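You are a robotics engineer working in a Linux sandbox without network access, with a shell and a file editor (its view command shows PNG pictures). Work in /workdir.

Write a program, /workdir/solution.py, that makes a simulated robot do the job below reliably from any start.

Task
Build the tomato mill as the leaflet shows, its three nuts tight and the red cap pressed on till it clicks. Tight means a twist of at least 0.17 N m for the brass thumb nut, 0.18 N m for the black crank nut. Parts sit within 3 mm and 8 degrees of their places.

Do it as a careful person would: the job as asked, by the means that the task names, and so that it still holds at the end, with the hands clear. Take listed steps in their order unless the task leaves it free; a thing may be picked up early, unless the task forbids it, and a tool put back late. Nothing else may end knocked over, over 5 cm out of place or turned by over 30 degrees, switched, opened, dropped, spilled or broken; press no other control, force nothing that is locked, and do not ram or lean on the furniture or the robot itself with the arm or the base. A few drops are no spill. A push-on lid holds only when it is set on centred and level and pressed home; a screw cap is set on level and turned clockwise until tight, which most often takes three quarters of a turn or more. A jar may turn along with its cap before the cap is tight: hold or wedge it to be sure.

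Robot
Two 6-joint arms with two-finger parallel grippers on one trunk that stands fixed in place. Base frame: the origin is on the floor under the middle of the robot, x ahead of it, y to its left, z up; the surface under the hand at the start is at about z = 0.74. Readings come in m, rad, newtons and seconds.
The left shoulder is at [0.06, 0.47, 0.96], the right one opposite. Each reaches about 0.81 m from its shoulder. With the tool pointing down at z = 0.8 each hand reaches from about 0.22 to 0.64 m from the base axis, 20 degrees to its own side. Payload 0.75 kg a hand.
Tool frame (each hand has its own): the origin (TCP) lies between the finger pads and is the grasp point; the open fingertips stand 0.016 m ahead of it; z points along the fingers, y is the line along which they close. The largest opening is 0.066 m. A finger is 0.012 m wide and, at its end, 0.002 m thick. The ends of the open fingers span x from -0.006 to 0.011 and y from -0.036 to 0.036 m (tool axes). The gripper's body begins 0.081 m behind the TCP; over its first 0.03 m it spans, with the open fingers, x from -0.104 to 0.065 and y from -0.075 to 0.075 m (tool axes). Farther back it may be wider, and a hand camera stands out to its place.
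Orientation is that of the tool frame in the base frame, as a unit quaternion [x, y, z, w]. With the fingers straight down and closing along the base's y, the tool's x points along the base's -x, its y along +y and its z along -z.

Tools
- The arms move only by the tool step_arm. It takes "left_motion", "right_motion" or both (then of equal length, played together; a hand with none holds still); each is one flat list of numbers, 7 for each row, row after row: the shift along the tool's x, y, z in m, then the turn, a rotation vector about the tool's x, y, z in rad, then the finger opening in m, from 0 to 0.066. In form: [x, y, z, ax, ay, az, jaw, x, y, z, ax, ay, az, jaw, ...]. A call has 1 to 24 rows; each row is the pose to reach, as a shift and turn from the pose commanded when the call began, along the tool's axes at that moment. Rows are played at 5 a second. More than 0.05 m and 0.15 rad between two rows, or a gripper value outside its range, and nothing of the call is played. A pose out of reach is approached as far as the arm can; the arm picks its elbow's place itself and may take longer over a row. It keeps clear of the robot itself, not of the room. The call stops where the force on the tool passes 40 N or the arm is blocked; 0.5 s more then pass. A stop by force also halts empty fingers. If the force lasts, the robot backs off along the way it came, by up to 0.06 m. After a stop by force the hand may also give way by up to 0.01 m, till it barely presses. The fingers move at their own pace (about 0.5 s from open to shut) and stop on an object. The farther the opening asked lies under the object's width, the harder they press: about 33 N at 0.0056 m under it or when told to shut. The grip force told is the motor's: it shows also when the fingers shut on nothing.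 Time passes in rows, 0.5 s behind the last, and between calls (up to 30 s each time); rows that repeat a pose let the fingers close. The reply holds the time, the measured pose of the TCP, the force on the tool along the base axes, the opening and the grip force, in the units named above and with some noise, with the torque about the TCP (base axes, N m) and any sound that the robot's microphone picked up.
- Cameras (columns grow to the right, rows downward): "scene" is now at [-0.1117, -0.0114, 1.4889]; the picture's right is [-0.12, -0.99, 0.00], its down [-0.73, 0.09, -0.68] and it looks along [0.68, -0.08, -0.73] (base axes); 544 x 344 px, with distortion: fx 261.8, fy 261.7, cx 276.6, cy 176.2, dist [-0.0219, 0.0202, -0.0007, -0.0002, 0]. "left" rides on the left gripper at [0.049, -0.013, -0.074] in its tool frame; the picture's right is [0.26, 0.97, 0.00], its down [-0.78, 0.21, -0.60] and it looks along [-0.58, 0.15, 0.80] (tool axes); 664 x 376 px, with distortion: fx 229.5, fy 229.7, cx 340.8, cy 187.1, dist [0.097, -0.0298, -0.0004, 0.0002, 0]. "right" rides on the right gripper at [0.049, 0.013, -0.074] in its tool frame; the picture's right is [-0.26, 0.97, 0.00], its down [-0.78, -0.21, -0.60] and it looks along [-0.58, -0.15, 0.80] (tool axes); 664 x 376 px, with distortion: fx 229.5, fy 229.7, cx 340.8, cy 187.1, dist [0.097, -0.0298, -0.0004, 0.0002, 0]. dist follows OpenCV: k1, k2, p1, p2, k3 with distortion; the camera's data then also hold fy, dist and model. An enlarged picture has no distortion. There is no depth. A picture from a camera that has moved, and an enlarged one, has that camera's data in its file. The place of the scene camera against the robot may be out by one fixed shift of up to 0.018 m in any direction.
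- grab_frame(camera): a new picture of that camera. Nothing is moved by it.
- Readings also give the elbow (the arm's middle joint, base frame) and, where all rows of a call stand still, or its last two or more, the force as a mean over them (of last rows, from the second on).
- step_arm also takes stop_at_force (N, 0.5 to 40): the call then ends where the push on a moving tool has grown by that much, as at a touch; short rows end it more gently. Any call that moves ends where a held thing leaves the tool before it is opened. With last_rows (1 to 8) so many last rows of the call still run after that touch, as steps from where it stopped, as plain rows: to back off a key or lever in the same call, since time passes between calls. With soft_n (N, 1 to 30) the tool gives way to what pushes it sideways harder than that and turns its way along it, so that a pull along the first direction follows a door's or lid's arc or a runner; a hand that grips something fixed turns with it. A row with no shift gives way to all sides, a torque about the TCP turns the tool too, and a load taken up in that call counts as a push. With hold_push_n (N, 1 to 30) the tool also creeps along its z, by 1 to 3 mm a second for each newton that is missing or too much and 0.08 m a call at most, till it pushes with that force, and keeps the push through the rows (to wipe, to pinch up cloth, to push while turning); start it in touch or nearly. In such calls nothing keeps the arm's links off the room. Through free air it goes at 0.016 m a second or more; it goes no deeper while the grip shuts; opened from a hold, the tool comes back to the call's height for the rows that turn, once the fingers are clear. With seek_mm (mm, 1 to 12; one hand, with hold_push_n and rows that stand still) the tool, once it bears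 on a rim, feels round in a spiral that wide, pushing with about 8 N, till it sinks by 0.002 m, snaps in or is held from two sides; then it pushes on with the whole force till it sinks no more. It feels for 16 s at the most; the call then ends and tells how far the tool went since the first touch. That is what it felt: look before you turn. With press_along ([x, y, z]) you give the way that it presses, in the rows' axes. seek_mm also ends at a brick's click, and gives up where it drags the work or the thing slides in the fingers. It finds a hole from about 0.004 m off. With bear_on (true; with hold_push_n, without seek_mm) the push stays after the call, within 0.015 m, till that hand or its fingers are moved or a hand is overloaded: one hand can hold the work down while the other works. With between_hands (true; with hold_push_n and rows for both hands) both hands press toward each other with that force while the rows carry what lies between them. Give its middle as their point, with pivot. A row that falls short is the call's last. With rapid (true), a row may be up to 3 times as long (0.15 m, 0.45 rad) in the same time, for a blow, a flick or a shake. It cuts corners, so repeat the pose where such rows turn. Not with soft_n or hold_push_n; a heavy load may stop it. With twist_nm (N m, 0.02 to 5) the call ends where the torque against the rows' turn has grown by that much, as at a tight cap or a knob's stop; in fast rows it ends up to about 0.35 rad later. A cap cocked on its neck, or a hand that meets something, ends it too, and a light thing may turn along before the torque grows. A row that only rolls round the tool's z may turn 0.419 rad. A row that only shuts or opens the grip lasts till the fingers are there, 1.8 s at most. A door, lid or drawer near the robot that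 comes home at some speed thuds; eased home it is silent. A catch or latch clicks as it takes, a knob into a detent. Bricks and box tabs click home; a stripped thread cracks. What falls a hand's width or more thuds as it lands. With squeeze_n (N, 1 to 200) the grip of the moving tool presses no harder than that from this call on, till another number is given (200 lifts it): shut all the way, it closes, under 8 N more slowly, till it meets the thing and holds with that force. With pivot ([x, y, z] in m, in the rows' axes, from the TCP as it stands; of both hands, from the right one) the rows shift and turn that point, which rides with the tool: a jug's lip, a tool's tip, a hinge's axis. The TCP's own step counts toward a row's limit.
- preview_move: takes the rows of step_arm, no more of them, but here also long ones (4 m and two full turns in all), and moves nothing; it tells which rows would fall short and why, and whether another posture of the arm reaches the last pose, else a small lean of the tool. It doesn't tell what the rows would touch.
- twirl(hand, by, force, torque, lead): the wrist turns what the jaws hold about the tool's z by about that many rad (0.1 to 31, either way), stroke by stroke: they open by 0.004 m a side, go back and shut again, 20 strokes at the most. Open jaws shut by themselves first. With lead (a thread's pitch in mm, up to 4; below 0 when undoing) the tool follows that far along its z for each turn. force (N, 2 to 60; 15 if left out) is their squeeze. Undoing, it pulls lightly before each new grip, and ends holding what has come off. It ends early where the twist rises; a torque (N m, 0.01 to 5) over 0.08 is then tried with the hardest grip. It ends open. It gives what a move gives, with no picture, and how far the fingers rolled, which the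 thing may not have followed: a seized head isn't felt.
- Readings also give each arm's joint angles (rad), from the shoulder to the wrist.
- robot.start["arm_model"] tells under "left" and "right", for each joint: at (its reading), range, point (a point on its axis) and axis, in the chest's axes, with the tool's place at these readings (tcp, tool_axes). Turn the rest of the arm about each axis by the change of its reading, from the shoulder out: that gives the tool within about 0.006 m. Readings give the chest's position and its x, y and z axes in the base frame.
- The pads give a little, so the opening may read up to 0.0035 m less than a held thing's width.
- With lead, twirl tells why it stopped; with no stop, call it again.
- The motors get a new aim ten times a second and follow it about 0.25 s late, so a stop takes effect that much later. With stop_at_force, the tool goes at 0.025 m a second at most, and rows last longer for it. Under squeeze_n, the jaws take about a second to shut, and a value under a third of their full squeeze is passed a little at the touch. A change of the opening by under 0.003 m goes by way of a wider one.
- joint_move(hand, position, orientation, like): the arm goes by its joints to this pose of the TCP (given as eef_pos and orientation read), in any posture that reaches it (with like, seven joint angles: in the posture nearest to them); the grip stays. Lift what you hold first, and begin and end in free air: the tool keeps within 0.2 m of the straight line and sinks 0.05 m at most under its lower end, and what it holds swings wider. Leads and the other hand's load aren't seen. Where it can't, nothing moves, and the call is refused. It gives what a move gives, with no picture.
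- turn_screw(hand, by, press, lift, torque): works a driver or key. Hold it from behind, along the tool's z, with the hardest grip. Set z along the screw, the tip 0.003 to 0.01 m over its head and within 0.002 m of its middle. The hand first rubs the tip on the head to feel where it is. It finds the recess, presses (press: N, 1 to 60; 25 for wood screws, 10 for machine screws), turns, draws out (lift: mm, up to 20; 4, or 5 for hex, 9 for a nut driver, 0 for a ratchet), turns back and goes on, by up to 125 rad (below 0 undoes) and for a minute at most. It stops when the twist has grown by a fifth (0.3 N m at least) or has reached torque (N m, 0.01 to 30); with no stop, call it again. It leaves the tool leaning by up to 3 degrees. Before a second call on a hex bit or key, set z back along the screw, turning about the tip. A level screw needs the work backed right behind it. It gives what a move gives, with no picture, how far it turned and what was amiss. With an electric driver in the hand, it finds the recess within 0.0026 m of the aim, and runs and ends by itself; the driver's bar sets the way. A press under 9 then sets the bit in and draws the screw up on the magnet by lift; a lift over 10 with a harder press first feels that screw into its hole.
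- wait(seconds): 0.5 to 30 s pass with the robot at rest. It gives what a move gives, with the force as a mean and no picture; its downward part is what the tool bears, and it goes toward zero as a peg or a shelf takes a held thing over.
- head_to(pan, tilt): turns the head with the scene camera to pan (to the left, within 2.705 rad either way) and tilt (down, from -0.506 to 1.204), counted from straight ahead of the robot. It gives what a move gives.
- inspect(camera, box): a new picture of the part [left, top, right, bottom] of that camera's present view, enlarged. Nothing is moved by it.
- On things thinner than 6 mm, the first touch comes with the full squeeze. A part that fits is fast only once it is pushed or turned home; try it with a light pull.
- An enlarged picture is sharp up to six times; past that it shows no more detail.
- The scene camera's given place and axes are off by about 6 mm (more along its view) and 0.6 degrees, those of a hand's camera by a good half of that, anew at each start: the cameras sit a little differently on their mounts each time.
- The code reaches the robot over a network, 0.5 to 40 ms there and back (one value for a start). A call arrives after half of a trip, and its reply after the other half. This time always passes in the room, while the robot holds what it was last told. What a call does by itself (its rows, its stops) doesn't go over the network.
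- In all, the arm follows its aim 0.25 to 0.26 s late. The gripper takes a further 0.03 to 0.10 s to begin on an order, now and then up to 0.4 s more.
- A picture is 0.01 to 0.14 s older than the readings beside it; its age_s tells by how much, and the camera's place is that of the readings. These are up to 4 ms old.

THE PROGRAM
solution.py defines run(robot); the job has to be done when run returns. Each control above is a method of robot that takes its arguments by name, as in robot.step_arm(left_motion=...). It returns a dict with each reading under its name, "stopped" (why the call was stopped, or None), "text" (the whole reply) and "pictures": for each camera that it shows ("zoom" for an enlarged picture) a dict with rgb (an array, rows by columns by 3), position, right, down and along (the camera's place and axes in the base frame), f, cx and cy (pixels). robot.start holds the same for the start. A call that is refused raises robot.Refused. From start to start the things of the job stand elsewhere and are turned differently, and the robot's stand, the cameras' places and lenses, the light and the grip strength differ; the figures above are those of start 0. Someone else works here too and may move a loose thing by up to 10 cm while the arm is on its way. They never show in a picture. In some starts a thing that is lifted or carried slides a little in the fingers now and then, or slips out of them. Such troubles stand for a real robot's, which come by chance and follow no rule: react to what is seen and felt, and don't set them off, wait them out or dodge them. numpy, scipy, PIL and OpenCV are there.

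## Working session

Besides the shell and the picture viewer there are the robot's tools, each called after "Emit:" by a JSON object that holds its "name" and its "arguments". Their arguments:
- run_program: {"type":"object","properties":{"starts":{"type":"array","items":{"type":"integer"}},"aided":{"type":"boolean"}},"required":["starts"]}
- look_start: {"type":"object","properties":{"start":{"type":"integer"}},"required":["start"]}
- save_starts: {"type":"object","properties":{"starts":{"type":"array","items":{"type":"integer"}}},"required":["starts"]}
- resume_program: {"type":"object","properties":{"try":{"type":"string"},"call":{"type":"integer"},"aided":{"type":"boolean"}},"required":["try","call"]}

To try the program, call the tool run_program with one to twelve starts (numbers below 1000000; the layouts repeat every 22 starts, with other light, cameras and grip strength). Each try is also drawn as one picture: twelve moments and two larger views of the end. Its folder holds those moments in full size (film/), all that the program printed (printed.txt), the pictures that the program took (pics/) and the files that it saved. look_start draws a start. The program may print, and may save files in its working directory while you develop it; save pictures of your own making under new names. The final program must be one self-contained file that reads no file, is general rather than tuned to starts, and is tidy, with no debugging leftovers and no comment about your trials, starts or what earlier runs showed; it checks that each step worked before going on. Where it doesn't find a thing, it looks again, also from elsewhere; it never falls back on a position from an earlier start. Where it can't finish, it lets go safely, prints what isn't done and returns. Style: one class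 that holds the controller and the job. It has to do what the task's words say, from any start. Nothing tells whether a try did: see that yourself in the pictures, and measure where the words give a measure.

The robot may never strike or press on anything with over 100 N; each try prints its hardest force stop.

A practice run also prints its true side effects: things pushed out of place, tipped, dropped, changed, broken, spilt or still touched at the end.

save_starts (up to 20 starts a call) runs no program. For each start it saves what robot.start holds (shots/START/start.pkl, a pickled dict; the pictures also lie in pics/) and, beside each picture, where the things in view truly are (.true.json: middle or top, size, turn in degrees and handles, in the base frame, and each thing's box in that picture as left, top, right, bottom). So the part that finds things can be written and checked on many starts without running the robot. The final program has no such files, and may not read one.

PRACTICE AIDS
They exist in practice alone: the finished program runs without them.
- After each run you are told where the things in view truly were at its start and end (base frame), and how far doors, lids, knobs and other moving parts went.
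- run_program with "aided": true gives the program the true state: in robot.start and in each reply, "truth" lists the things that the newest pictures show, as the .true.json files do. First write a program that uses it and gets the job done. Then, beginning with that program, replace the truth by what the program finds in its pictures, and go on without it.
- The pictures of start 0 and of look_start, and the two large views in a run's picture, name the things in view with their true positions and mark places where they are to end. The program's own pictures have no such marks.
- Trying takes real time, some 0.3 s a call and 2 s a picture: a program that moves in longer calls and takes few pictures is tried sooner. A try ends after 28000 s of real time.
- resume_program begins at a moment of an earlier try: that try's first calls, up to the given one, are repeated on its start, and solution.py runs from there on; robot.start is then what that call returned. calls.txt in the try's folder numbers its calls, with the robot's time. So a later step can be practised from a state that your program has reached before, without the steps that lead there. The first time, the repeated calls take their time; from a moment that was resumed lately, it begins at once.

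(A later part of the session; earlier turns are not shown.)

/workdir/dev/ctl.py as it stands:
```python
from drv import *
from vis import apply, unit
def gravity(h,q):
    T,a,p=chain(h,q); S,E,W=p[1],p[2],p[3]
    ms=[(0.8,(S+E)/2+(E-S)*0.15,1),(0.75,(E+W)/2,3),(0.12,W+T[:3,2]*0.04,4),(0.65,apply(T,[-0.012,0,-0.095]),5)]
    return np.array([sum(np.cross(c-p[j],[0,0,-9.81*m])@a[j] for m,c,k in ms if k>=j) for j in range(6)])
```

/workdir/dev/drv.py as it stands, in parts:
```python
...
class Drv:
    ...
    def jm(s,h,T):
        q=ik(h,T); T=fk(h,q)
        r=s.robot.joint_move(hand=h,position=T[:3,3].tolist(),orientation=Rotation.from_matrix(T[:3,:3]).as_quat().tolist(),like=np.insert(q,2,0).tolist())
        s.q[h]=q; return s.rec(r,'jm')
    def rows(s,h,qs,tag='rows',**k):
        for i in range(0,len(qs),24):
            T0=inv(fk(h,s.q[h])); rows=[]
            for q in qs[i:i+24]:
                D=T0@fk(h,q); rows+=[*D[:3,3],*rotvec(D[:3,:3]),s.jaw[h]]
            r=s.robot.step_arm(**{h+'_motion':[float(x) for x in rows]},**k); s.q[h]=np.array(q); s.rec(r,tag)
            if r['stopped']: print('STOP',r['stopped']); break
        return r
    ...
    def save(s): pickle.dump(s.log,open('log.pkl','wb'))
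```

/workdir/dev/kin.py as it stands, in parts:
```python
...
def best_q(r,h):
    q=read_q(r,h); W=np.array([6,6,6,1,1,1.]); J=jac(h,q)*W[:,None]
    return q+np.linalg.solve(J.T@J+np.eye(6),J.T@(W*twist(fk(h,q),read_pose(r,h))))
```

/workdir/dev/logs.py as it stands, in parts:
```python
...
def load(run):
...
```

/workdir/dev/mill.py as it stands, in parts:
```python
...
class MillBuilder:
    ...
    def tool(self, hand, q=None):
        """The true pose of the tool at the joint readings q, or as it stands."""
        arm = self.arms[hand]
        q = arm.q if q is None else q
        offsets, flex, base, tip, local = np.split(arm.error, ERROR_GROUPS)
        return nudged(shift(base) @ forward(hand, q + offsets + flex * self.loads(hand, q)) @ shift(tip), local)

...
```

Emit:
{"name": "run_program", "arguments": {"starts": [1,2,4,6,7,8,9,11,12,13,14,15], "aided": true}}

```text
start 1: the program ran to its end; ended at 152 s after 139 calls; force stops 0; side effects: none; picture: runs/011_start1/film.png
truly, at the start (base frame, m): tomato mill stand middle [0.461, -0.147, 0.819], turned -75.0 degrees; sauce bowl middle [0.4, 0.127, 0.766], turned 108.0 degrees; mill hopper middle [0.357, -0.406, 0.773], turned 8.0 degrees; sieve disc middle [0.478, 0.294, 0.75], turned 44.0 degrees; mill rotor middle [0.55, 0.116, 0.786], turned -97.0 degrees; mill bridge middle [0.306, -0.146, 0.745], turned -85.0 degrees; mill crank middle [0.561, -0.345, 0.767], turned 82.0 degrees; wooden grip middle [0.645, 0.017, 0.758], turned -61.0 degrees; brass thumb nut middle [0.654, 0.227, 0.746], turned 144.0 degrees; brass thumb nut middle [0.627, -0.136, 0.746], turned -52.0 degrees; black crank nut middle [0.639, -0.513, 0.747], turned 94.0 degrees; red grip cap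 middle [0.627, -0.463, 0.747], turned -169.0 degrees
truly, at the end (base frame, m): tomato mill stand middle [0.461, -0.147, 0.819], turned -75.0 degrees; sauce bowl middle [0.4, 0.127, 0.766], turned 108.0 degrees; mill hopper middle [0.357, -0.406, 0.773], turned 8.0 degrees; sieve disc middle [0.478, 0.294, 0.75], turned 44.0 degrees; mill rotor middle [0.55, 0.116, 0.786], turned -97.0 degrees; mill bridge middle [0.306, -0.146, 0.745], turned -85.0 degrees; mill crank middle [0.561, -0.345, 0.767], turned 82.0 degrees; wooden grip middle [0.645, 0.017, 0.758], turned -61.0 degrees; brass thumb nut middle [0.654, 0.227, 0.746], turned 144.0 degrees; brass thumb nut middle [0.627, -0.136, 0.746], turned -52.0 degrees; black crank nut middle [0.639, -0.513, 0.747], turned 94.0 degrees; red grip cap middle [0.627, -0.463, 0.747], turned -169.0 degrees

start 2: the program ran to its end; ended at 157 s after 147 calls; force stops 0; side effects: none; picture: runs/011_start2/film.png
truly, at the start (base frame, m): tomato mill stand middle [0.456, -0.065, 0.819], turned 93.0 degrees; sauce bowl middle [0.356, 0.148, 0.766], turned -85.0 degrees; mill hopper middle [0.392, -0.422, 0.773], turned -92.0 degrees; sieve disc middle [0.439, 0.392, 0.75], turned -43.0 degrees; mill rotor middle [0.485, 0.138, 0.786], turned -2.0 degrees; mill bridge middle [0.29, -0.119, 0.745], turned -94.0 degrees; mill crank middle [0.599, -0.132, 0.767], turned -47.0 degrees; wooden grip middle [0.659, 0.223, 0.758], turned -171.0 degrees; brass thumb nut middle [0.344, 0.01, 0.746], turned 158.0 degrees; brass thumb nut middle [0.582, -0.057, 0.746], turned 125.0 degrees; black crank nut middle [0.618, -0.366, 0.747], turned 16.0 degrees; red grip cap middle [0.607, 0.009, 0.747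], turned -70.0 degrees; tomato mill leaflet middle [0.763, -0.112, 0.873], turned -88.0 degrees
truly, at the end (base frame, m): tomato mill stand middle [0.456, -0.065, 0.819], turned 93.0 degrees; sauce bowl middle [0.356, 0.148, 0.766], turned -85.0 degrees; mill hopper middle [0.392, -0.422, 0.773], turned -92.0 degrees; sieve disc middle [0.439, 0.392, 0.75], turned -43.0 degrees; mill rotor middle [0.485, 0.138, 0.786], turned -2.0 degrees; mill bridge middle [0.29, -0.119, 0.745], turned -94.0 degrees; mill crank middle [0.599, -0.132, 0.767], turned -47.0 degrees; wooden grip middle [0.659, 0.223, 0.758], turned -171.0 degrees; brass thumb nut middle [0.344, 0.01, 0.746], turned 158.0 degrees; brass thumb nut middle [0.582, -0.057, 0.746], turned 125.0 degrees; black crank nut middle [0.618, -0.366, 0.747], turned 16.0 degrees; red grip cap middle [0.607, 0.009, 0.747], turned -70.0 degrees

start 4: the program ran to its end; ended at 132 s after 120 calls; force stops 0; side effects: none; picture: runs/011_start4/film.png
truly, at the start (base frame, m): tomato mill stand middle [0.468, -0.053, 0.819], turned -82.0 degrees; sauce bowl middle [0.516, 0.176, 0.766], turned 171.0 degrees; mill hopper middle [0.378, -0.345, 0.773], turned -88.0 degrees; sieve disc middle [0.588, 0.361, 0.75], turned 174.0 degrees; mill rotor middle [0.337, 0.377, 0.786], turned -117.0 degrees; mill bridge middle [0.301, 0.034, 0.745], turned -93.0 degrees; mill crank middle [0.587, -0.201, 0.767], turned -106.0 degrees; wooden grip middle [0.343, -0.113, 0.758], turned 158.0 degrees; brass thumb nut middle [0.307, 0.239, 0.746], turned 26.0 degrees; brass thumb nut middle [0.634, -0.332, 0.746], turned -25.0 degrees; black crank nut middle [0.554, -0.355, 0.747], turned -107.0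 degrees; tomato mill leaflet middle [0.734, 0.048, 0.873], turned -94.0 degrees
truly, at the end (base frame, m): tomato mill stand middle [0.468, -0.053, 0.819], turned -82.0 degrees; sauce bowl middle [0.516, 0.176, 0.766], turned 171.0 degrees; mill hopper middle [0.378, -0.345, 0.773], turned -88.0 degrees; sieve disc middle [0.588, 0.361, 0.75], turned 174.0 degrees; mill rotor middle [0.337, 0.377, 0.786], turned -117.0 degrees; mill bridge middle [0.301, 0.034, 0.745], turned -93.0 degrees; mill crank middle [0.587, -0.201, 0.767], turned -106.0 degrees; wooden grip middle [0.343, -0.113, 0.758], turned 158.0 degrees; brass thumb nut middle [0.307, 0.239, 0.746], turned 26.0 degrees; brass thumb nut middle [0.634, -0.332, 0.746], turned -25.0 degrees; black crank nut middle [0.554, -0.355, 0.747], turned -107.0 degrees; red grip cap middle [0.595, -0.042, 0.747], turned -173.0 degrees

start 6: the program ran to its end; ended at 153 s after 144 calls; force stops 0; side effects: none; picture: runs/011_start6/film.png
truly, at the start (base frame, m): tomato mill stand middle [0.531, -0.205, 0.819], turned -10.0 degrees; sauce bowl middle [0.389, 0.027, 0.766], turned -121.0 degrees; mill hopper middle [0.309, -0.441, 0.773], turned 120.0 degrees; sieve disc middle [0.562, 0.267, 0.75], turned 164.0 degrees; mill rotor middle [0.558, 0.055, 0.786], turned -119.0 degrees; mill bridge middle [0.253, -0.093, 0.745], turned -99.0 degrees; mill crank middle [0.608, -0.461, 0.767], turned -50.0 degrees; wooden grip middle [0.354, -0.134, 0.758], turned 93.0 degrees; brass thumb nut middle [0.346, 0.187, 0.746], turned 58.0 degrees; brass thumb nut middle [0.343, -0.259, 0.746], turned 44.0 degrees; black crank nut middle [0.526, -0.593, 0.747], turned -32.0 degrees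; red grip cap middle [0.541, -0.032, 0.747], turned -177.0 degrees
truly, at the end (base frame, m): tomato mill stand middle [0.531, -0.205, 0.819], turned -10.0 degrees; sauce bowl middle [0.389, 0.027, 0.766], turned -121.0 degrees; mill hopper middle [0.309, -0.441, 0.773], turned 120.0 degrees; sieve disc middle [0.562, 0.267, 0.75], turned 164.0 degrees; mill rotor middle [0.558, 0.055, 0.786], turned -119.0 degrees; mill bridge middle [0.253, -0.093, 0.745], turned -99.0 degrees; mill crank middle [0.608, -0.461, 0.767], turned -50.0 degrees; wooden grip middle [0.354, -0.134, 0.758], turned 93.0 degrees; brass thumb nut middle [0.346, 0.187, 0.746], turned 58.0 degrees; brass thumb nut middle [0.343, -0.259, 0.746], turned 44.0 degrees; black crank nut middle [0.526, -0.593, 0.747], turned -32.0 degrees; red grip cap middle [0.541, -0.032, 0.747], turned -177.0 degrees

start 7: the program ran to its end; ended at 129 s after 120 calls; force stops 0; side effects: none; picture: runs/011_start7/film.png
truly, at the start (base frame, m): tomato mill stand middle [0.475, -0.126, 0.819], turned 0.0 degrees; sauce bowl middle [0.312, 0.204, 0.766], turned -10.0 degrees; mill hopper middle [0.31, -0.468, 0.773], turned -78.0 degrees; sieve disc middle [0.462, 0.257, 0.75], turned 26.0 degrees; mill rotor middle [0.456, 0.044, 0.786], turned 138.0 degrees; mill bridge middle [0.254, -0.093, 0.745], turned -104.0 degrees; mill crank middle [0.48, -0.264, 0.767], turned -154.0 degrees; wooden grip middle [0.55, 0.076, 0.758], turned 39.0 degrees; brass thumb nut middle [0.58, 0.124, 0.746], turned 92.0 degrees; brass thumb nut middle [0.382, -0.24, 0.746], turned 56.0 degrees; black crank nut middle [0.575, -0.562, 0.747], turned -78.0 degrees; red grip cap middle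 [0.446, -0.508, 0.747], turned -84.0 degrees; tomato mill leaflet middle [0.75, -0.078, 0.873], turned -84.0 degrees
truly, at the end (base frame, m): tomato mill stand middle [0.475, -0.126, 0.819], turned 0.0 degrees; sauce bowl middle [0.312, 0.204, 0.766], turned -10.0 degrees; mill hopper middle [0.31, -0.468, 0.773], turned -78.0 degrees; sieve disc middle [0.462, 0.257, 0.75], turned 26.0 degrees; mill rotor middle [0.456, 0.044, 0.786], turned 138.0 degrees; mill bridge middle [0.254, -0.093, 0.745], turned -104.0 degrees; mill crank middle [0.48, -0.264, 0.767], turned -154.0 degrees; wooden grip middle [0.55, 0.076, 0.758], turned 39.0 degrees; brass thumb nut middle [0.58, 0.124, 0.746], turned 92.0 degrees; brass thumb nut middle [0.382, -0.24, 0.746], turned 56.0 degrees; black crank nut middle [0.575, -0.562, 0.747], turned -78.0 degrees; red grip cap middle [0.446, -0.508, 0.747], turned -84.0 degrees

start 8: the program ran to its end; ended at 160 s after 150 calls; force stops 0; side effects: none; picture: runs/011_start8/film.png
truly, at the start (base frame, m): tomato mill stand middle [0.539, 0.039, 0.819], turned 131.0 degrees; sauce bowl middle [0.301, 0.413, 0.766], turned 18.0 degrees; mill hopper middle [0.352, -0.19, 0.773], turned -4.0 degrees; sieve disc middle [0.475, 0.477, 0.75], turned 53.0 degrees; mill rotor middle [0.405, 0.273, 0.786], turned 81.0 degrees; mill bridge middle [0.283, 0.113, 0.745], turned -76.0 degrees; mill crank middle [0.352, -0.331, 0.767], turned 56.0 degrees; wooden grip middle [0.514, 0.332, 0.758], turned -87.0 degrees; brass thumb nut middle [0.625, 0.377, 0.746], turned -69.0 degrees; brass thumb nut middle [0.327, -0.031, 0.746], turned 173.0 degrees; black crank nut middle [0.427, -0.379, 0.747],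 turned -19.0 degrees; red grip cap middle [0.45, 0.192, 0.747], turned 22.0 degrees
truly, at the end (base frame, m): tomato mill stand middle [0.539, 0.039, 0.819], turned 131.0 degrees; sauce bowl middle [0.301, 0.413, 0.766], turned 18.0 degrees; mill hopper middle [0.352, -0.19, 0.773], turned -4.0 degrees; sieve disc middle [0.475, 0.477, 0.75], turned 53.0 degrees; mill rotor middle [0.405, 0.273, 0.786], turned 81.0 degrees; mill bridge middle [0.283, 0.113, 0.745], turned -76.0 degrees; mill crank middle [0.352, -0.331, 0.767], turned 56.0 degrees; wooden grip middle [0.514, 0.332, 0.758], turned -87.0 degrees; brass thumb nut middle [0.625, 0.377, 0.746], turned -69.0 degrees; brass thumb nut middle [0.327, -0.031, 0.746], turned 173.0 degrees; black crank nut middle [0.427, -0.379, 0.747], turned -19.0 degrees; red grip cap middle [0.45, 0.192, 0.747], turned 22.0 degrees

start 9: the program ran to its end; ended at 140 s after 124 calls; force stops 0; side effects: none; picture: runs/011_start9/film.png
truly, at the start (base frame, m): tomato mill stand middle [0.453, 0.063, 0.819], turned 96.0 degrees; sauce bowl middle [0.34, 0.316, 0.766], turned -63.0 degrees; mill hopper middle [0.4, -0.243, 0.773], turned 66.0 degrees; sieve disc middle [0.496, 0.312, 0.75], turned -93.0 degrees; mill rotor middle [0.62, -0.009, 0.786], turned 31.0 degrees; mill bridge middle [0.353, 0.025, 0.745], turned -90.0 degrees; mill crank middle [0.694, -0.181, 0.767], turned -146.0 degrees; wooden grip middle [0.597, 0.278, 0.758], turned -99.0 degrees; brass thumb nut middle [0.277, 0.514, 0.746], turned -75.0 degrees; brass thumb nut middle [0.307, -0.023, 0.746], turned 56.0 degrees; black crank nut middle [0.604, -0.33, 0.747], turned -71.0 degrees; red grip cap middle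 [0.616, -0.423, 0.747], turned -55.0 degrees
truly, at the end (base frame, m): tomato mill stand middle [0.453, 0.063, 0.819], turned 96.0 degrees; sauce bowl middle [0.34, 0.316, 0.766], turned -63.0 degrees; mill hopper middle [0.4, -0.243, 0.773], turned 66.0 degrees; sieve disc middle [0.496, 0.312, 0.75], turned -93.0 degrees; mill rotor middle [0.62, -0.009, 0.786], turned 31.0 degrees; mill bridge middle [0.353, 0.025, 0.745], turned -90.0 degrees; mill crank middle [0.694, -0.181, 0.767], turned -146.0 degrees; wooden grip middle [0.597, 0.278, 0.758], turned -99.0 degrees; brass thumb nut middle [0.277, 0.514, 0.746], turned -75.0 degrees; brass thumb nut middle [0.307, -0.023, 0.746], turned 56.0 degrees; black crank nut middle [0.604, -0.33, 0.747], turned -71.0 degrees; red grip cap middle [0.616, -0.423, 0.747], turned -55.0 degrees

start 11: the program ran to its end; ended at 127 s after 113 calls; force stops 0; side effects: none; picture: runs/011_start11/film.png
truly, at the start (base frame, m): tomato mill stand middle [0.423, -0.202, 0.819], turned 179.0 degrees; sauce bowl middle [0.413, 0.067, 0.766], turned 97.0 degrees; mill hopper middle [0.297, -0.408, 0.773], turned 56.0 degrees; sieve disc middle [0.362, 0.268, 0.75], turned 141.0 degrees; mill rotor middle [0.566, 0.017, 0.786], turned -175.0 degrees; mill bridge middle [0.278, -0.147, 0.745], turned -90.0 degrees; mill crank middle [0.603, -0.094, 0.767], turned -108.0 degrees; wooden grip middle [0.465, -0.294, 0.758], turned -95.0 degrees; brass thumb nut middle [0.263, 0.071, 0.746], turned -61.0 degrees; brass thumb nut middle [0.399, -0.098, 0.746], turned -44.0 degrees; black crank nut middle [0.41, -0.581, 0.747], turned 97.0 degrees
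truly, at the end (base frame, m): tomato mill stand middle [0.423, -0.202, 0.819], turned 179.0 degrees; sauce bowl middle [0.413, 0.067, 0.766], turned 97.0 degrees; mill hopper middle [0.297, -0.408, 0.773], turned 56.0 degrees; sieve disc middle [0.362, 0.268, 0.75], turned 141.0 degrees; mill rotor middle [0.566, 0.017, 0.786], turned -175.0 degrees; mill bridge middle [0.278, -0.147, 0.745], turned -90.0 degrees; mill crank middle [0.603, -0.094, 0.767], turned -108.0 degrees; wooden grip middle [0.465, -0.294, 0.758], turned -95.0 degrees; brass thumb nut middle [0.263, 0.071, 0.746], turned -61.0 degrees; brass thumb nut middle [0.399, -0.098, 0.746], turned -44.0 degrees; black crank nut middle [0.41, -0.581, 0.747], turned 97.0 degrees; red grip cap middle [0.519, -0.48, 0.747], turned 124.0 degrees

start 12: the program ran to its end; ended at 152 s after 138 calls; force stops 0; side effects: none; picture: runs/011_start12/film.png
truly, at the start (base frame, m): tomato mill stand middle [0.418, -0.058, 0.819], turned -84.0 degrees; sauce bowl middle [0.281, 0.147, 0.766], turned 175.0 degrees; mill hopper middle [0.38, -0.505, 0.773], turned -14.0 degrees; sieve disc middle [0.369, 0.3, 0.75], turned 88.0 degrees; mill rotor middle [0.488, 0.248, 0.786], turned -171.0 degrees; mill bridge middle [0.239, -0.054, 0.745], turned -97.0 degrees; mill crank middle [0.478, -0.263, 0.767], turned -170.0 degrees; wooden grip middle [0.579, -0.21, 0.758], turned 156.0 degrees; brass thumb nut middle [0.275, 0.309, 0.746], turned 119.0 degrees; brass thumb nut middle [0.538, -0.092, 0.746], turned 76.0 degrees; black crank nut middle [0.301, -0.145, 0.747], turned -113.0 degrees; red grip cap middle [0.491, -0.321, 0.747], turned -158.0 degrees
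truly, at the end (base frame, m): tomato mill stand middle [0.418, -0.058, 0.819], turned -84.0 degrees; sauce bowl middle [0.281, 0.147, 0.766], turned 175.0 degrees; mill hopper middle [0.38, -0.505, 0.773], turned -14.0 degrees; sieve disc middle [0.369, 0.3, 0.75], turned 88.0 degrees; mill rotor middle [0.488, 0.248, 0.786], turned -171.0 degrees; mill bridge middle [0.239, -0.054, 0.745], turned -97.0 degrees; mill crank middle [0.478, -0.263, 0.767], turned -170.0 degrees; wooden grip middle [0.579, -0.21, 0.758], turned 156.0 degrees; brass thumb nut middle [0.275, 0.309, 0.746], turned 119.0 degrees; brass thumb nut middle [0.538, -0.092, 0.746], turned 76.0 degrees; black crank nut middle [0.301, -0.145, 0.747], turned -113.0 degrees; red grip cap middle [0.491, -0.321, 0.747], turned -158.0 degrees

start 13: the program ran to its end; ended at 136 s after 126 calls; force stops 0; side effects: none; picture: runs/011_start13/film.png
truly, at the start (base frame, m): tomato mill stand middle [0.525, 0.263, 0.819], turned -150.0 degrees; sauce bowl middle [0.312, 0.247, 0.766], turned 101.0 degrees; mill hopper middle [0.394, -0.245, 0.773], turned -60.0 degrees; sieve disc middle [0.488, 0.478, 0.75], turned 82.0 degrees; mill rotor middle [0.559, 0.053, 0.786], turned 99.0 degrees; mill bridge middle [0.286, 0.023, 0.745], turned -76.0 degrees; mill crank middle [0.635, -0.102, 0.767], turned -78.0 degrees; wooden grip middle [0.332, 0.359, 0.758], turned 101.0 degrees; brass thumb nut middle [0.286, 0.439, 0.746], turned -41.0 degrees; brass thumb nut middle [0.397, -0.437, 0.746], turned -31.0 degrees; black crank nut middle [0.574, -0.28, 0.747], turned -16.0 degrees; red grip cap middle [0.614, -0.191, 0.747], turned 0.0 degrees
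truly, at the end (base frame, m): tomato mill stand middle [0.525, 0.263, 0.819], turned -150.0 degrees; sauce bowl middle [0.312, 0.247, 0.766], turned 101.0 degrees; mill hopper middle [0.394, -0.245, 0.773], turned -60.0 degrees; sieve disc middle [0.488, 0.478, 0.75], turned 82.0 degrees; mill rotor middle [0.559, 0.053, 0.786], turned 99.0 degrees; mill bridge middle [0.286, 0.023, 0.745], turned -76.0 degrees; mill crank middle [0.635, -0.102, 0.767], turned -78.0 degrees; wooden grip middle [0.332, 0.359, 0.758], turned 101.0 degrees; brass thumb nut middle [0.286, 0.439, 0.746], turned -41.0 degrees; brass thumb nut middle [0.397, -0.437, 0.746], turned -31.0 degrees; black crank nut middle [0.574, -0.28, 0.747], turned -16.0 degrees; red grip cap middle [0.614, -0.191, 0.747], turned 0.0 degrees

start 14: the program ran to its end; ended at 131 s after 119 calls; force stops 0; side effects: none; picture: runs/011_start14/film.png
truly, at the start (base frame, m): tomato mill stand middle [0.457, 0.055, 0.819], turned -90.0 degrees; sauce bowl middle [0.338, 0.314, 0.766], turned 162.0 degrees; mill hopper middle [0.433, -0.281, 0.773], turned 142.0 degrees; sieve disc middle [0.455, 0.486, 0.75], turned 177.0 degrees; mill rotor middle [0.5, 0.259, 0.786], turned -175.0 degrees; mill bridge middle [0.339, -0.035, 0.745], turned -80.0 degrees; mill crank middle [0.631, -0.072, 0.767], turned 23.0 degrees; wooden grip middle [0.583, 0.068, 0.758], turned -99.0 degrees; brass thumb nut middle [0.615, 0.274, 0.746], turned 69.0 degrees; brass thumb nut middle [0.643, -0.282, 0.746], turned -66.0 degrees; black crank nut middle [0.607, -0.143, 0.747], turned 92.0 degrees; red grip cap middle [0.427, -0.126, 0.747], turned -102.0 degrees
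truly, at the end (base frame, m): tomato mill stand middle [0.457, 0.055, 0.819], turned -90.0 degrees; sauce bowl middle [0.338, 0.314, 0.766], turned 162.0 degrees; mill hopper middle [0.433, -0.281, 0.773], turned 142.0 degrees; sieve disc middle [0.455, 0.486, 0.75], turned 177.0 degrees; mill rotor middle [0.5, 0.259, 0.786], turned -175.0 degrees; mill bridge middle [0.339, -0.035, 0.745], turned -80.0 degrees; mill crank middle [0.631, -0.072, 0.767], turned 23.0 degrees; wooden grip middle [0.583, 0.068, 0.758], turned -99.0 degrees; brass thumb nut middle [0.615, 0.274, 0.746], turned 69.0 degrees; brass thumb nut middle [0.643, -0.282, 0.746], turned -66.0 degrees; black crank nut middle [0.607, -0.143, 0.747], turned 92.0 degrees; red grip cap middle [0.427, -0.126, 0.747], turned -102.0 degrees

start 15: the program ran to its end; ended at 151 s after 139 calls; force stops 0; side effects: none; picture: runs/011_start15/film.png
truly, at the start (base frame, m): tomato mill stand middle [0.468, -0.165, 0.819], turned -106.0 degrees; sauce bowl middle [0.299, 0.111, 0.766], turned -158.0 degrees; mill hopper middle [0.409, -0.469, 0.773], turned 2.0 degrees; sieve disc middle [0.47, 0.124, 0.75], turned -102.0 degrees; mill rotor middle [0.629, -0.127, 0.786], turned 113.0 degrees; mill bridge middle [0.331, -0.09, 0.745], turned 100.0 degrees; mill crank middle [0.61, -0.363, 0.767], turned -95.0 degrees; wooden grip middle [0.635, -0.239, 0.758], turned 49.0 degrees; brass thumb nut middle [0.485, 0.213, 0.746], turned -69.0 degrees; brass thumb nut middle [0.314, -0.273, 0.746], turned 122.0 degrees; black crank nut middle [0.391, -0.609, 0.747], turned -27.0 degrees; red grip cap middle [0.577, 0.066, 0.747], turned -108.0 degrees
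truly, at the end (base frame, m): tomato mill stand middle [0.468, -0.165, 0.819], turned -106.0 degrees; sauce bowl middle [0.299, 0.111, 0.766], turned -158.0 degrees; mill hopper middle [0.409, -0.469, 0.773], turned 2.0 degrees; sieve disc middle [0.47, 0.124, 0.75], turned -102.0 degrees; mill rotor middle [0.629, -0.127, 0.786], turned 113.0 degrees; mill bridge middle [0.331, -0.09, 0.745], turned 100.0 degrees; mill crank middle [0.61, -0.363, 0.767], turned -95.0 degrees; wooden grip middle [0.635, -0.239, 0.758], turned 49.0 degrees; brass thumb nut middle [0.485, 0.213, 0.746], turned -69.0 degrees; brass thumb nut middle [0.314, -0.273, 0.746], turned 122.0 degrees; black crank nut middle [0.391, -0.609, 0.747], turned -27.0 degrees; red grip cap middle [0.577, 0.066, 0.747], turned -108.0 degrees
```

```bash
cd /workdir; cat runs/011_start1/out.txt
```

```text
left 0 arrive [ -2.2  -0.   -2.4  23.2   7.1 -16.3]
   settle 3 [5.8 1.9 1.4]
   settle 8 [6.  4.1 2.5 1.6 2.8 2.3 2.8 1.8]
   settle 3 [12.2  1.8  0.6]
left 1 arrive [  1.    6.4  -5.7  10.5  15.2 -10.1]
left 2 arrive [ 1.   5.4 -2.4  4.5 10.5 -4. ]
left 3 arrive [  2.5   5.8   1.1  12.2   3.7 -12. ]
left 4 arrive [ 0.8  2.  -1.4 -4.9 13.   6.8]
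   settle 6 [11.7  7.6  1.9  4.2  2.9  1.1]
   settle 3 [4.7 3.7 1.2]
   settle 8 [2.6 2.  3.6 2.5 3.8 4.4 3.  1.9]
left 5 arrive [-3.1 -1.9 -1.1  0.3  5.3 -0.1]
   settle 8 [2.4 2.9 3.3 5.6 3.6 4.9 6.2 1.1]
   settle 8 [1.6 3.7 3.4 1.7 1.6 7.3 2.4 1.6]
   settle 8 [3.2 5.4 3.  6.1 7.4 2.4 1.9 2.3]
left 6 arrive [ 1.6 -2.9 -0.9 -2.5 -3.3  1.6]
[[ -4.   -1.4  -3.4  38.9 -10.1 -20. ]
 [  9.2  10.2   5.3 -10.1   5.6   8.1]
 [  0.    8.5   2.5  10.6   1.9   0. ]]
right 0 arrive [-0.8  0.4 -0.2 -6.3  3.  11.7]
   settle 8 [3.5 3.5 2.6 3.1 3.5 3.2 7.4 1.6]
   settle 6 [2.9 3.7 1.7 1.7 1.6 0.8]
   settle 1 [1.2]
right 1 arrive [ 1.6 -2.  -4.2 -0.3  5.1  7.8]
right 2 arrive [ 1.3 -0.1 -0.7  6.8 -0.3 -1.2]
right 3 arrive [-1.1 -3.5  3.6  7.7 -3.   1.2]
right 4 arrive [-1.4 -0.3 -1.9  2.3  8.6  5. ]
   settle 4 [1.8 5.5 1.9 1.2]
   settle 8 [8.3 3.6 4.2 4.1 2.7 2.  5.6 3. ]
   settle 4 [3.3 5.4 2.3 1.5]
right 5 arrive [ 0.9  1.4  0.1  8.8 -1.8 -0.9]
   settle 8 [2.2 2.  3.4 3.2 1.7 1.6 2.8 2.4]
   settle 3 [2.6 6.5 0.9]
   settle 4 [5.3 3.3 4.1 1. ]
right 6 arrive [-1.6  0.3 -1.8 -6.3  7.   6.9]
[[ -4.   -2.9  -2.3  15.5  -5.  -20. ]
 [  1.6  10.9  11.5   1.8  -0.7   0.6]
 [  1.1  10.4   0.1   8.8   7.7   0. ]]
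```

```bash
cd /workdir; cat > solution.py <<'EOF'
import sys; sys.path.insert(0,'/workdir/dev')
from ctl import *
np.set_printoptions(linewidth=200,suppress=True,precision=1)
def run(robot):
    d=Drv(robot); out=open('out.txt','w')
    def P(*a): print(*a,file=out,flush=True)
    h='right'; d.jm('left',tool('left',[0.25,0.45,1.05]))
    q0=ik(h,tool(h,[0.36,-0.15,1.0],0.1,0.3))
    for j,st in ((5,1.0),(4,1.0),(3,1.0),(0,0.5),(2,0.5)):
        d.jm(h,fk(h,q0)); e=np.eye(6)[j]*0.001
        d.rows(h,[q0+e*30]*3); b=best_q(d.r,h); R=[]
        for i in range(1,21):
            r=d.rows(h,[q0+e*(30+st*i)]); R.append((best_q(r,h)-b)*1000)
        P('joint',j,'step',st); P(np.array(R).T)
    P(robot.preview_move(right_motion=[0,0,0.01,0,0,0,0.066])['text'])
    P(robot.preview_move(right_motion=[0,0.5,0.01,0,0,0,0.066, 0,-0.9,0.01,0,0,0,0.066])['text'])
    d.save(); out.close()
EOF
```

```text
(no output)
```

Emit:
{"name": "run_program", "arguments": {"starts": [0]}}

```text
start 0: the program ran to its end; ended at 86 s after 113 calls; force stops 0; side effects: none; picture: runs/012_start0/film.png
truly, at the start (base frame, m): tomato mill stand middle [0.459, -0.091, 0.819], turned -96.0 degrees; sauce bowl middle [0.392, 0.136, 0.766], turned -88.0 degrees; mill hopper middle [0.367, -0.386, 0.773], turned -83.0 degrees; sieve disc middle [0.417, 0.336, 0.75], turned 123.0 degrees; mill rotor middle [0.618, 0.056, 0.786], turned -159.0 degrees; mill bridge middle [0.332, -0.085, 0.745], turned -96.0 degrees; mill crank middle [0.628, -0.112, 0.767], turned -90.0 degrees; wooden grip middle [0.267, -0.139, 0.758], turned -94.0 degrees; brass thumb nut middle [0.287, 0.172, 0.746], turned 144.0 degrees; brass thumb nut middle [0.612, -0.241, 0.746],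 turned -87.0 degrees; black crank nut middle [0.619, -0.397, 0.747], turned 97.0 degrees; red grip cap middle [0.532, -0.341, 0.747], turned 61.0 degrees
truly, at the end (base frame, m): tomato mill stand middle [0.459, -0.091, 0.819], turned -96.0 degrees; sauce bowl middle [0.392, 0.136, 0.766], turned -88.0 degrees; mill hopper middle [0.367, -0.386, 0.773], turned -83.0 degrees; sieve disc middle [0.417, 0.336, 0.75], turned 123.0 degrees; mill rotor middle [0.618, 0.056, 0.786], turned -159.0 degrees; mill bridge middle [0.332, -0.085, 0.745], turned -96.0 degrees; mill crank middle [0.628, -0.112, 0.767], turned -90.0 degrees; wooden grip middle [0.267, -0.139, 0.758], turned -94.0 degrees; brass thumb nut middle [0.287, 0.172, 0.746], turned 144.0 degrees; brass thumb nut middle [0.612, -0.241, 0.746], turned -87.0 degrees; black crank nut middle [0.619, -0.397, 0.747], turned 97.0 degrees; red grip cap middle [0.532, -0.341, 0.747], turned 61.0 degrees
```

```bash
cd /workdir; cat runs/012_start0/out.txt
```

```text
joint 5 step 1.0
[[ 0.1  0.   0.3  0.2 -0.3 -0.4 -0.6 -0.8 -1.  -1.  -1.2 -1.3 -1.2 -1.2 -1.1 -1.1 -1.2 -1.3 -1.4 -1.7]
 [ 0.2  0.2  0.5  1.2  1.   1.   1.2  1.2  1.   1.1  1.1  1.2  1.1  1.5  1.4  1.5  1.5  1.9  1.9  2.1]
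 [ 0.3  0.5  0.8  0.7  1.5  1.8  2.   2.3  2.2  2.3  2.5  3.2  3.3  3.1  3.3  3.3  3.6  3.5  3.7  3.8]
 [ 0.   0.  -0.4  0.8  1.5  1.5  1.8  1.8 -0.3 -0.3 -0.3 -0.4  0.8  0.8  0.8  0.8  0.8  1.2  1.2  1.5]
 [-0.1 -0.1 -2.2 -4.9 -4.9 -4.9 -5.  -5.1 -3.3 -3.3 -3.4 -2.1 -3.1 -3.1 -3.  -3.1 -3.1 -2.7 -2.7 -2.8]
 [ 0.1  0.   0.2  0.   0.7  0.6  0.5  0.4 10.1 10.1 10.1 12.9 13.4 13.4 13.4 13.4 13.4 13.3 13.2 14.3]]
joint 4 step 1.0
[[-0.1 -0.1 -0.1  0.  -0.2 -0.2 -0.2 -0.3 -0.4 -0.4 -0.4 -0.3 -0.3 -0.4 -0.4 -0.5 -0.6 -0.8 -0.9 -0.9]
 [-0.1  0.  -0.2 -0.2  0.2  0.4  0.4  0.4  0.1  0.1  0.1  0.1  0.2  0.3  0.3  0.1  0.1  0.5  0.5  0.5]
 [ 0.1  0.2  0.5  1.9  0.9  1.   1.   1.2  1.9  1.9  2.1  2.3  3.   2.6  2.6  2.9  3.1  3.   3.2  3.2]
 [-0.  -0.  -0.  -0.8 -1.  -1.  -1.  -1.  -1.1 -1.1 -1.8 -1.8 -2.2 -2.2 -2.2 -2.  -2.  -1.6 -1.6 -1.6]
 [ 0.1 -0.   0.1 -0.3  7.4  7.3  7.3  7.2  6.6  6.6  6.6  6.6 14.8 15.9 15.9 13.7 13.7 14.2 14.1 14.1]
 [-0.1 -0.1 -0.   0.1 -0.  -0.  -0.  -0.1 -0.1 -0.1 -0.   0.   0.  -0.  -0.  -0.1 -0.1 -0.3 -0.3 -0.3]]
joint 3 step 1.0
[[ 0.   0.   0.   0.  -0.  -0.  -0.  -0.9 -1.  -0.9 -0.9 -1.  -1.  -0.7 -0.7 -0.8 -0.8 -0.7 -0.7 -0.6]
 [ 0.1  0.1  0.3  0.3 -0.  -0.  -0.   0.2  0.6  0.5  0.5  0.4  0.4  1.1  1.1  0.5  0.5  0.4  0.4  0.6]
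 [ 0.1  0.1  0.2  0.2  1.   1.   1.   1.4  0.9  1.1  1.1  1.9  1.9  1.   1.   1.5  1.5  1.7  1.7  1.6]
 [-0.  -0.  -0.  -0.   0.   0.   0.   4.9  5.1  5.1  5.1  5.6  5.6 11.6 11.6 11.6 11.6 11.6 11.6 11.7]
 [-0.1 -0.1 -0.2 -0.2 -0.8 -0.8 -0.8 -5.8 -1.9 -1.8 -1.8  0.1  0.1  0.   0.  -0.1 -0.1 -0.1 -0.1 -0.2]
 [-0.  -0.  -0.  -0.  -0.  -0.  -0.  -0.  -0.   0.   0.  -0.1 -0.1  0.4  0.4  0.3  0.3  0.4  0.4  0.4]]
joint 0 step 0.5
[[ 0.1  0.2  0.3  0.5  0.5  0.9  1.3  1.8  2.3  2.5  5.3  5.4  6.6  6.7  8.   8.3  8.5  8.7  9.  10.1]
 [-0.  -0.1 -0.   0.1  0.1  0.4  0.1  0.2  0.2  0.2  0.1  0.2  0.1  0.3 -0.2 -0.2 -0.1 -0.1 -0.1  0.6]
 [-0.2 -0.1 -0.2 -0.4 -0.4 -0.9 -0.4 -0.  -0.  -0.  -0.1 -0.3 -0.2 -0.8 -0.  -0.   0.1  0.1  0.   0.2]
 [ 0.   0.1  0.1  0.2  0.2 -0.1  0.   0.2 -0.   0.1 -2.5 -2.5 -2.5 -2.4 -2.4 -2.7 -2.6 -2.9 -2.8 -3.1]
 [ 0.   0.1  0.  -0.1 -0.1  0.1 -0.1 -0.1 -0.2 -0.2 -0.3 -0.4 -0.3 -0.  -1.2 -1.3 -1.4 -1.4 -1.4 -1.8]
 [ 0.1  0.1  0.2  0.2  0.2  0.5  0.6  0.9 -0.1  0.  -0.3 -0.2  0.4  0.4  1.1  0.   0.1  1.2  1.4  2. ]]
joint 2 step 0.5
[[-0.  -0.  -0.1 -0.1 -0.2 -0.1 -0.1 -0.4 -0.5 -0.5 -0.5 -0.6 -0.7 -0.6 -0.7 -0.7 -0.7 -0.9 -0.9 -0.9]
 [ 0.3  0.7  0.7  0.7  0.6 -0.3 -0.2  0.1  0.1  0.5  0.5  0.5  0.6  0.6  0.2  0.3  0.5  0.4  0.6  0.5]
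 [ 0.2  0.1  0.3  0.7  0.8  2.2  2.3  2.3  2.5  2.3  2.3  2.5  2.7  2.9  3.9  4.   4.1  4.4  4.4  4.8]
 [ 0.  -0.3 -0.4 -0.3 -0.4 -0.3 -0.3  0.1  0.  -0.6 -0.6 -0.6 -0.7 -0.6 -0.7 -0.7 -0.7 -0.7 -0.7 -0.7]
 [-0.2  0.7  0.7  0.7  0.8  0.5  0.5  1.   1.   7.1  7.1  5.9  5.9  5.8  5.3  5.2  5.1  4.   3.9  3.9]
 [ 0.   0.  -0.  -0.  -0.1 -0.  -0.  -0.2 -0.2 -0.2 -0.2 -0.2 -0.3 -0.2 -0.3 -0.3 -0.3 -0.4 -0.4 -0.4]]
every row is in reach
right hand would fall short: row 1, 2 (row 1: the arm is stretched; short by 0.227 m and 0.0 rad; no clear posture reaches the last pose from here)
```

```bash
cd /workdir; python - <<'EOF'
import sys; sys.path.insert(0,'dev')
from ctl import *
np.set_printoptions(linewidth=220,suppress=True,precision=2)
L=pickle.load(open('runs/012_start0/log.pkl','rb')); h='right'
rows=[e for e in L if e['tag']=='rows']
for k in range(5):
    E=rows[k*21:(k+1)*21]; T=[]
    for e in E:
        r=e['r']; q=best_q(r,h); T.append(jac(h,q).T@np.r_[r[h+'_contact_force'],r[h+'_ft_torque']])
    print('test',k); print((np.array(T).T)[[[5,4],[4,2],[3,4],[0,3],[2,4]][k]])
EOF
```

```text
test 0
[[-0.03 -0.03 -0.04 -0.06 -0.04 -0.05 -0.05 -0.02 -0.08 -0.04 -0.06 -0.05 -0.06 -0.04 -0.04 -0.02 -0.04 -0.08 -0.05 -0.03 -0.01]
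 [ 0.11 -0.   -0.09 -0.18 -0.23 -0.25 -0.13 -0.18 -0.06  0.1   0.09  0.25  0.1  -0.09 -0.18  0.03 -0.07 -0.3   0.08 -0.14 -0.02]]
test 1
[[-0.01 -0.18  0.02 -0.11 -0.62  0.33  0.31  0.16  0.23  0.1  -0.08 -0.47 -0.15  0.27  0.19  0.36  0.03  0.05 -0.12 -0.23 -0.31]
 [-0.02 -0.36 -0.3  -0.45 -1.42  0.44  0.6   0.02  0.18  0.04 -0.22 -1.   -0.7   0.41  0.24  0.48 -0.21  0.02 -0.33 -0.29 -0.62]]
test 2
[[ 0.12 -0.06  0.03  0.07 -0.1   0.09  0.02  0.04  0.11  0.01 -0.    0.06  0.11 -0.17  0.21  0.05 -0.04 -0.14  0.04  0.06 -0.03]
 [ 0.06 -0.04 -0.19  0.02 -0.25 -0.13 -0.25 -0.02 -0.2   0.06 -0.02  0.09 -0.02 -0.1  -0.16 -0.16 -0.2  -0.22  0.02  0.04 -0.03]]
test 3
[[-0.2  -0.09 -0.11 -0.24  0.14 -0.11  0.31  0.11 -0.35 -0.41 -0.58 -0.35 -0.35 -0.25 -0.76 -0.07 -0.43 -0.27 -0.31 -0.13 -0.09]
 [-0.14 -0.03 -0.04 -0.12  0.07 -0.08  0.15  0.04 -0.15 -0.23 -0.27 -0.11 -0.14 -0.1  -0.36 -0.05 -0.19 -0.13 -0.15 -0.08 -0.04]]
test 4
[[-0.92 -0.83 -0.86 -0.53 -0.52 -0.68 -0.5  -0.66 -1.23 -0.72  0.68  0.68 -0.56 -0.19 -0.83 -0.31 -0.32 -0.26 -0.83 -0.9  -0.95]
 [-0.41 -0.28 -0.41 -0.26 -0.37 -0.36 -0.21 -0.35 -0.54 -0.4   0.32  0.29 -0.13  0.07 -0.18  0.04  0.01 -0.1  -0.33 -0.39 -0.34]]
```

```bash
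cd /workdir; cat > solution.py <<'EOF'
import sys; sys.path.insert(0,'/workdir/dev')
from ctl import *
np.set_printoptions(linewidth=200,suppress=True,precision=1)
def run(robot):
    d=Drv(robot); out=open('out.txt','w')
    def P(*a): print(*a,file=out,flush=True)
    h='right'; d.jm('left',tool('left',[0.25,0.45,1.05]))
    q0=ik(h,tool(h,[0.36,-0.15,1.0],0.1,0.3)); k=np.eye(6)[5]*0.001
    for j,st,kick in ((4,1.0,30),(3,1.0,30),(4,1.0,100),(0,0.5,30),(2,0.5,30)):
        d.jm(h,fk(h,q0)); e=np.eye(6)[j]*0.001
        d.rows(h,[q0+e*30+k*kick,q0+e*30,q0+e*30+k*kick,q0+e*30]); b=best_q(d.r,h); R=[]
        for i in range(1,19):
            q=q0+e*(30+st*i)
            r=d.rows(h,[q+k*kick,q]); R.append(np.r_[(best_q(r,h)-b)*1000,r[h+'_contact_force']])
        P('joint',j,'step',st,kick); P(np.array(R).T[[0,1,2,3,4,6,7]])
    d.save(); out.close()
EOF
```

```text
(no output)
```

Emit:
{"name": "run_program", "arguments": {"starts": [0]}}

```text
start 0: the program ran to its end; ended at 99 s after 101 calls; force stops 0; side effects: none; picture: runs/013_start0/film.png
truly, at the start (base frame, m): tomato mill stand middle [0.459, -0.091, 0.819], turned -96.0 degrees; sauce bowl middle [0.392, 0.136, 0.766], turned -88.0 degrees; mill hopper middle [0.367, -0.386, 0.773], turned -83.0 degrees; sieve disc middle [0.417, 0.336, 0.75], turned 123.0 degrees; mill rotor middle [0.618, 0.056, 0.786], turned -159.0 degrees; mill bridge middle [0.332, -0.085, 0.745], turned -96.0 degrees; mill crank middle [0.628, -0.112, 0.767], turned -90.0 degrees; wooden grip middle [0.267, -0.139, 0.758], turned -94.0 degrees; brass thumb nut middle [0.287, 0.172, 0.746], turned 144.0 degrees; brass thumb nut middle [0.612, -0.241, 0.746], turned -87.0 degrees; black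 crank nut middle [0.619, -0.397, 0.747], turned 97.0 degrees; red grip cap middle [0.532, -0.341, 0.747], turned 61.0 degrees
truly, at the end (base frame, m): tomato mill stand middle [0.459, -0.091, 0.819], turned -96.0 degrees; sauce bowl middle [0.392, 0.136, 0.766], turned -88.0 degrees; mill hopper middle [0.367, -0.386, 0.773], turned -83.0 degrees; sieve disc middle [0.417, 0.336, 0.75], turned 123.0 degrees; mill rotor middle [0.618, 0.056, 0.786], turned -159.0 degrees; mill bridge middle [0.332, -0.085, 0.745], turned -96.0 degrees; mill crank middle [0.628, -0.112, 0.767], turned -90.0 degrees; wooden grip middle [0.267, -0.139, 0.758], turned -94.0 degrees; brass thumb nut middle [0.287, 0.172, 0.746], turned 144.0 degrees; brass thumb nut middle [0.612, -0.241, 0.746], turned -87.0 degrees; black crank nut middle [0.619, -0.397, 0.747], turned 97.0 degrees; red grip cap middle [0.532, -0.341, 0.747], turned 61.0 degrees
```

```bash
cd /workdir; cat runs/013_start0/out.txt
```

```text
joint 4 step 1.0 30
[[-0.8 -1.  -1.  -1.7 -1.7 -1.4 -1.5 -1.4 -1.6 -1.8 -2.  -2.5 -2.4 -2.7 -2.7 -2.7 -3.  -3.1]
 [ 0.2  0.4  1.4  1.2  1.7  1.8  1.8  1.5  2.   2.2  2.3  2.6  2.2  2.6  2.6  2.5  2.4  2. ]
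 [-0.3  0.3  1.   0.5  0.7  1.7  2.4  2.9  2.6  2.7  2.7  2.6  3.1  2.6  2.6  2.8  3.2  3.3]
 [ 1.2 -1.2 -2.5 -0.5  0.6 -0.8  1.1 -2.7 -0.3 -4.  -1.9 -1.9 -0.5  0.   0.1 -0.3  1.6 -3.7]
 [ 2.9 -0.3  4.5  1.4  4.6  5.   3.9  4.8  5.3  7.2  6.6 10.6 12.2 13.8 13.8 13.1 12.3 16.3]
 [-0.6 -0.2 -0.5  0.4  1.2  0.7  0.5  0.6 -0.5 -0.1  0.4  0.5 -0.8 -1.  -0.8 -1.1  0.4 -0.3]
 [-0.6  0.2  0.4  0.7  2.   0.1  1.7  0.5  0.1  0.6  1.5  0.7 -0.2 -0.4  0.   0.2  1.1  0.6]]
joint 3 step 1.0 30
[[-0.2 -0.4 -0.5 -0.  -0.5 -0.6 -0.5 -0.6 -1.  -0.4 -0.6 -0.5 -0.5 -0.3 -0.6 -0.7 -0.9 -0.8]
 [-0.2 -0.4 -0.3 -0.4  0.2  0.   0.   0.2  0.5  0.3  0.5  0.2  0.4  0.6  0.  -0.2 -0.1  0.4]
 [ 0.3  0.5  0.4  0.3  0.5  0.8  1.1  0.4  0.5  0.5  0.7  1.   0.8  0.6  1.8  1.8  1.9  1.4]
 [-1.3 -1.  -0.4  2.8  2.6  5.2  2.2  6.1  6.1  6.8  7.4  8.8  9.3 10.6 11.2 11.2 13.2 12.9]
 [ 0.5  2.6 -0.4  3.6 -2.8 -0.2  0.2  3.4 -0.3  3.2 -0.3  2.5 -0.7  1.7 -1.6  2.1  0.4 -2.4]
 [-0.6 -0.8  0.9 -0.8  1.  -2.6  0.3 -2.1  0.4 -0.8  0.  -1.8  0.7 -0.3  1.7 -0.3  0.   0.3]
 [-0.3  0.1  0.8 -0.5 -0.1 -1.   1.1 -0.9  0.9 -0.9  0.8 -0.1  0.3 -0.6  0.6  0.2  0.1  1.2]]
joint 4 step 1.0 100
[[-0.1 -0.6 -1.  -0.8 -0.5 -0.9 -0.8 -0.6 -0.8 -0.7 -0.3 -1.  -1.4 -0.8 -0.7 -0.9 -1.  -1.3]
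 [-0.1 -0.2  0.4  0.6 -0.1  0.1  0.4  0.1 -0.1 -0.2  0.5  0.7  0.1  0.4  0.3  0.3  0.4 -0.7]
 [ 0.1  0.2 -0.  -0.5  0.8  0.7  0.7  0.8  0.8  0.4 -0.1  0.3  1.5  0.8  1.4  1.8  1.5  2.3]
 [ 1.8 -0.2  2.2  2.   1.9  3.6 -0.6  1.  -0.1  1.2  0.5  0.5  1.2 -0.4 -0.8  0.4  0.6  0.2]
 [-0.4  3.1 -0.1  3.9 -1.5 -2.1  4.9  7.   8.3  6.   9.6  6.6  8.   9.7  7.6  7.9 12.6 16.2]
 [-0.8 -1.4  0.7 -0.9  1.2  2.  -0.5 -0.9 -1.   0.3 -1.1  0.8  0.8 -0.9  1.8  0.9  1.7 -1. ]
 [ 0.2 -1.1  0.3 -1.3  1.1  1.6 -0.9  0.  -1.1  1.  -0.6  0.4  1.2  0.   2.4  1.6  1.4 -0.6]]
joint 0 step 0.5 30
[[ 0.3  0.8  0.5  0.6  1.1  1.   4.   3.8  4.3  3.8  4.5  4.9  5.8  6.4  6.   7.2  7.4  7.9]
 [-0.1  0.  -0.4 -0.2  0.6  0.6 -0.  -0.  -0.2 -0.2  0.1  0.2  0.1  0.3  0.3  0.1 -0.1  0. ]
 [ 0.1 -0.3  0.2 -0.2 -0.3 -0.2 -0.6 -0.2  0.3 -0.1 -0.3 -0.4 -0.2 -0.3 -0.5 -0.2  0.2  0.3]
 [ 1.4  3.4  1.2  5.1  2.7  2.9  0.5  1.4  1.5  0.9  3.5  2.7  0.7  1.5  2.4  0.4  1.9  3.7]
 [-0.4 -1.5 -0.1 -3.   2.1  2.2  1.9 -1.  -4.4  2.   0.2 -2.8 -0.5 -1.2 -2.9  1.8  0.3 -0.8]
 [-0.7  0.  -0.3  0.4 -0.5  0.2 -1.8  0.   0.6 -0.9 -0.4  0.9  0.7  0.1  0.3  0.2  0.1 -0.4]
 [-1.  -0.8 -1.5  1.  -0.6 -0.5 -1.2 -1.   1.4  0.5  0.   1.2  0.4 -0.7  0.   0.2 -1.   0.1]]
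joint 2 step 0.5 30
[[ 0.6  0.5  0.6  0.8  0.5 -0.2  0.  -0.3 -0.3 -0.   0.  -0.1 -0.2 -0.2 -0.  -0.3 -0.8 -0.5]
 [-0.5 -0.3 -0.7 -0.2 -0.3 -0.1 -0.3 -0.3 -0.6  0.2  0.3  0.5 -0.5  0.1  0.2  0.2  0.1  0.3]
 [ 3.5  3.5  3.9  3.6  3.7  3.5  4.2  4.4  3.9  3.8  3.3  3.9  5.9  5.3  5.4  5.6  5.9  6. ]
 [-5.7 -5.  -4.9 -5.4 -3.2 -6.6 -4.3 -3.4 -2.8 -6.6 -1.5 -3.6 -1.4 -3.5 -1.2  0.1 -6.3 -4.3]
 [ 0.  -0.1  0.7  2.7  6.5  6.1 -0.6 -1.7  8.   4.7  4.5  0.   0.7  4.3  4.4  2.8  7.   7.2]
 [ 0.5  0.6  0.6  0.  -1.8  0.2  0.6  1.  -1.8 -0.1 -0.6  1.8  0.7  1.2 -0.9 -0.7 -0.5 -0.6]
 [ 0.6  0.8  0.4 -0.3 -1.3  0.7  0.5  1.8 -1.3  1.2  0.6  1.7  2.   0.7  1.1  0.4 -1.4 -0.1]]
```

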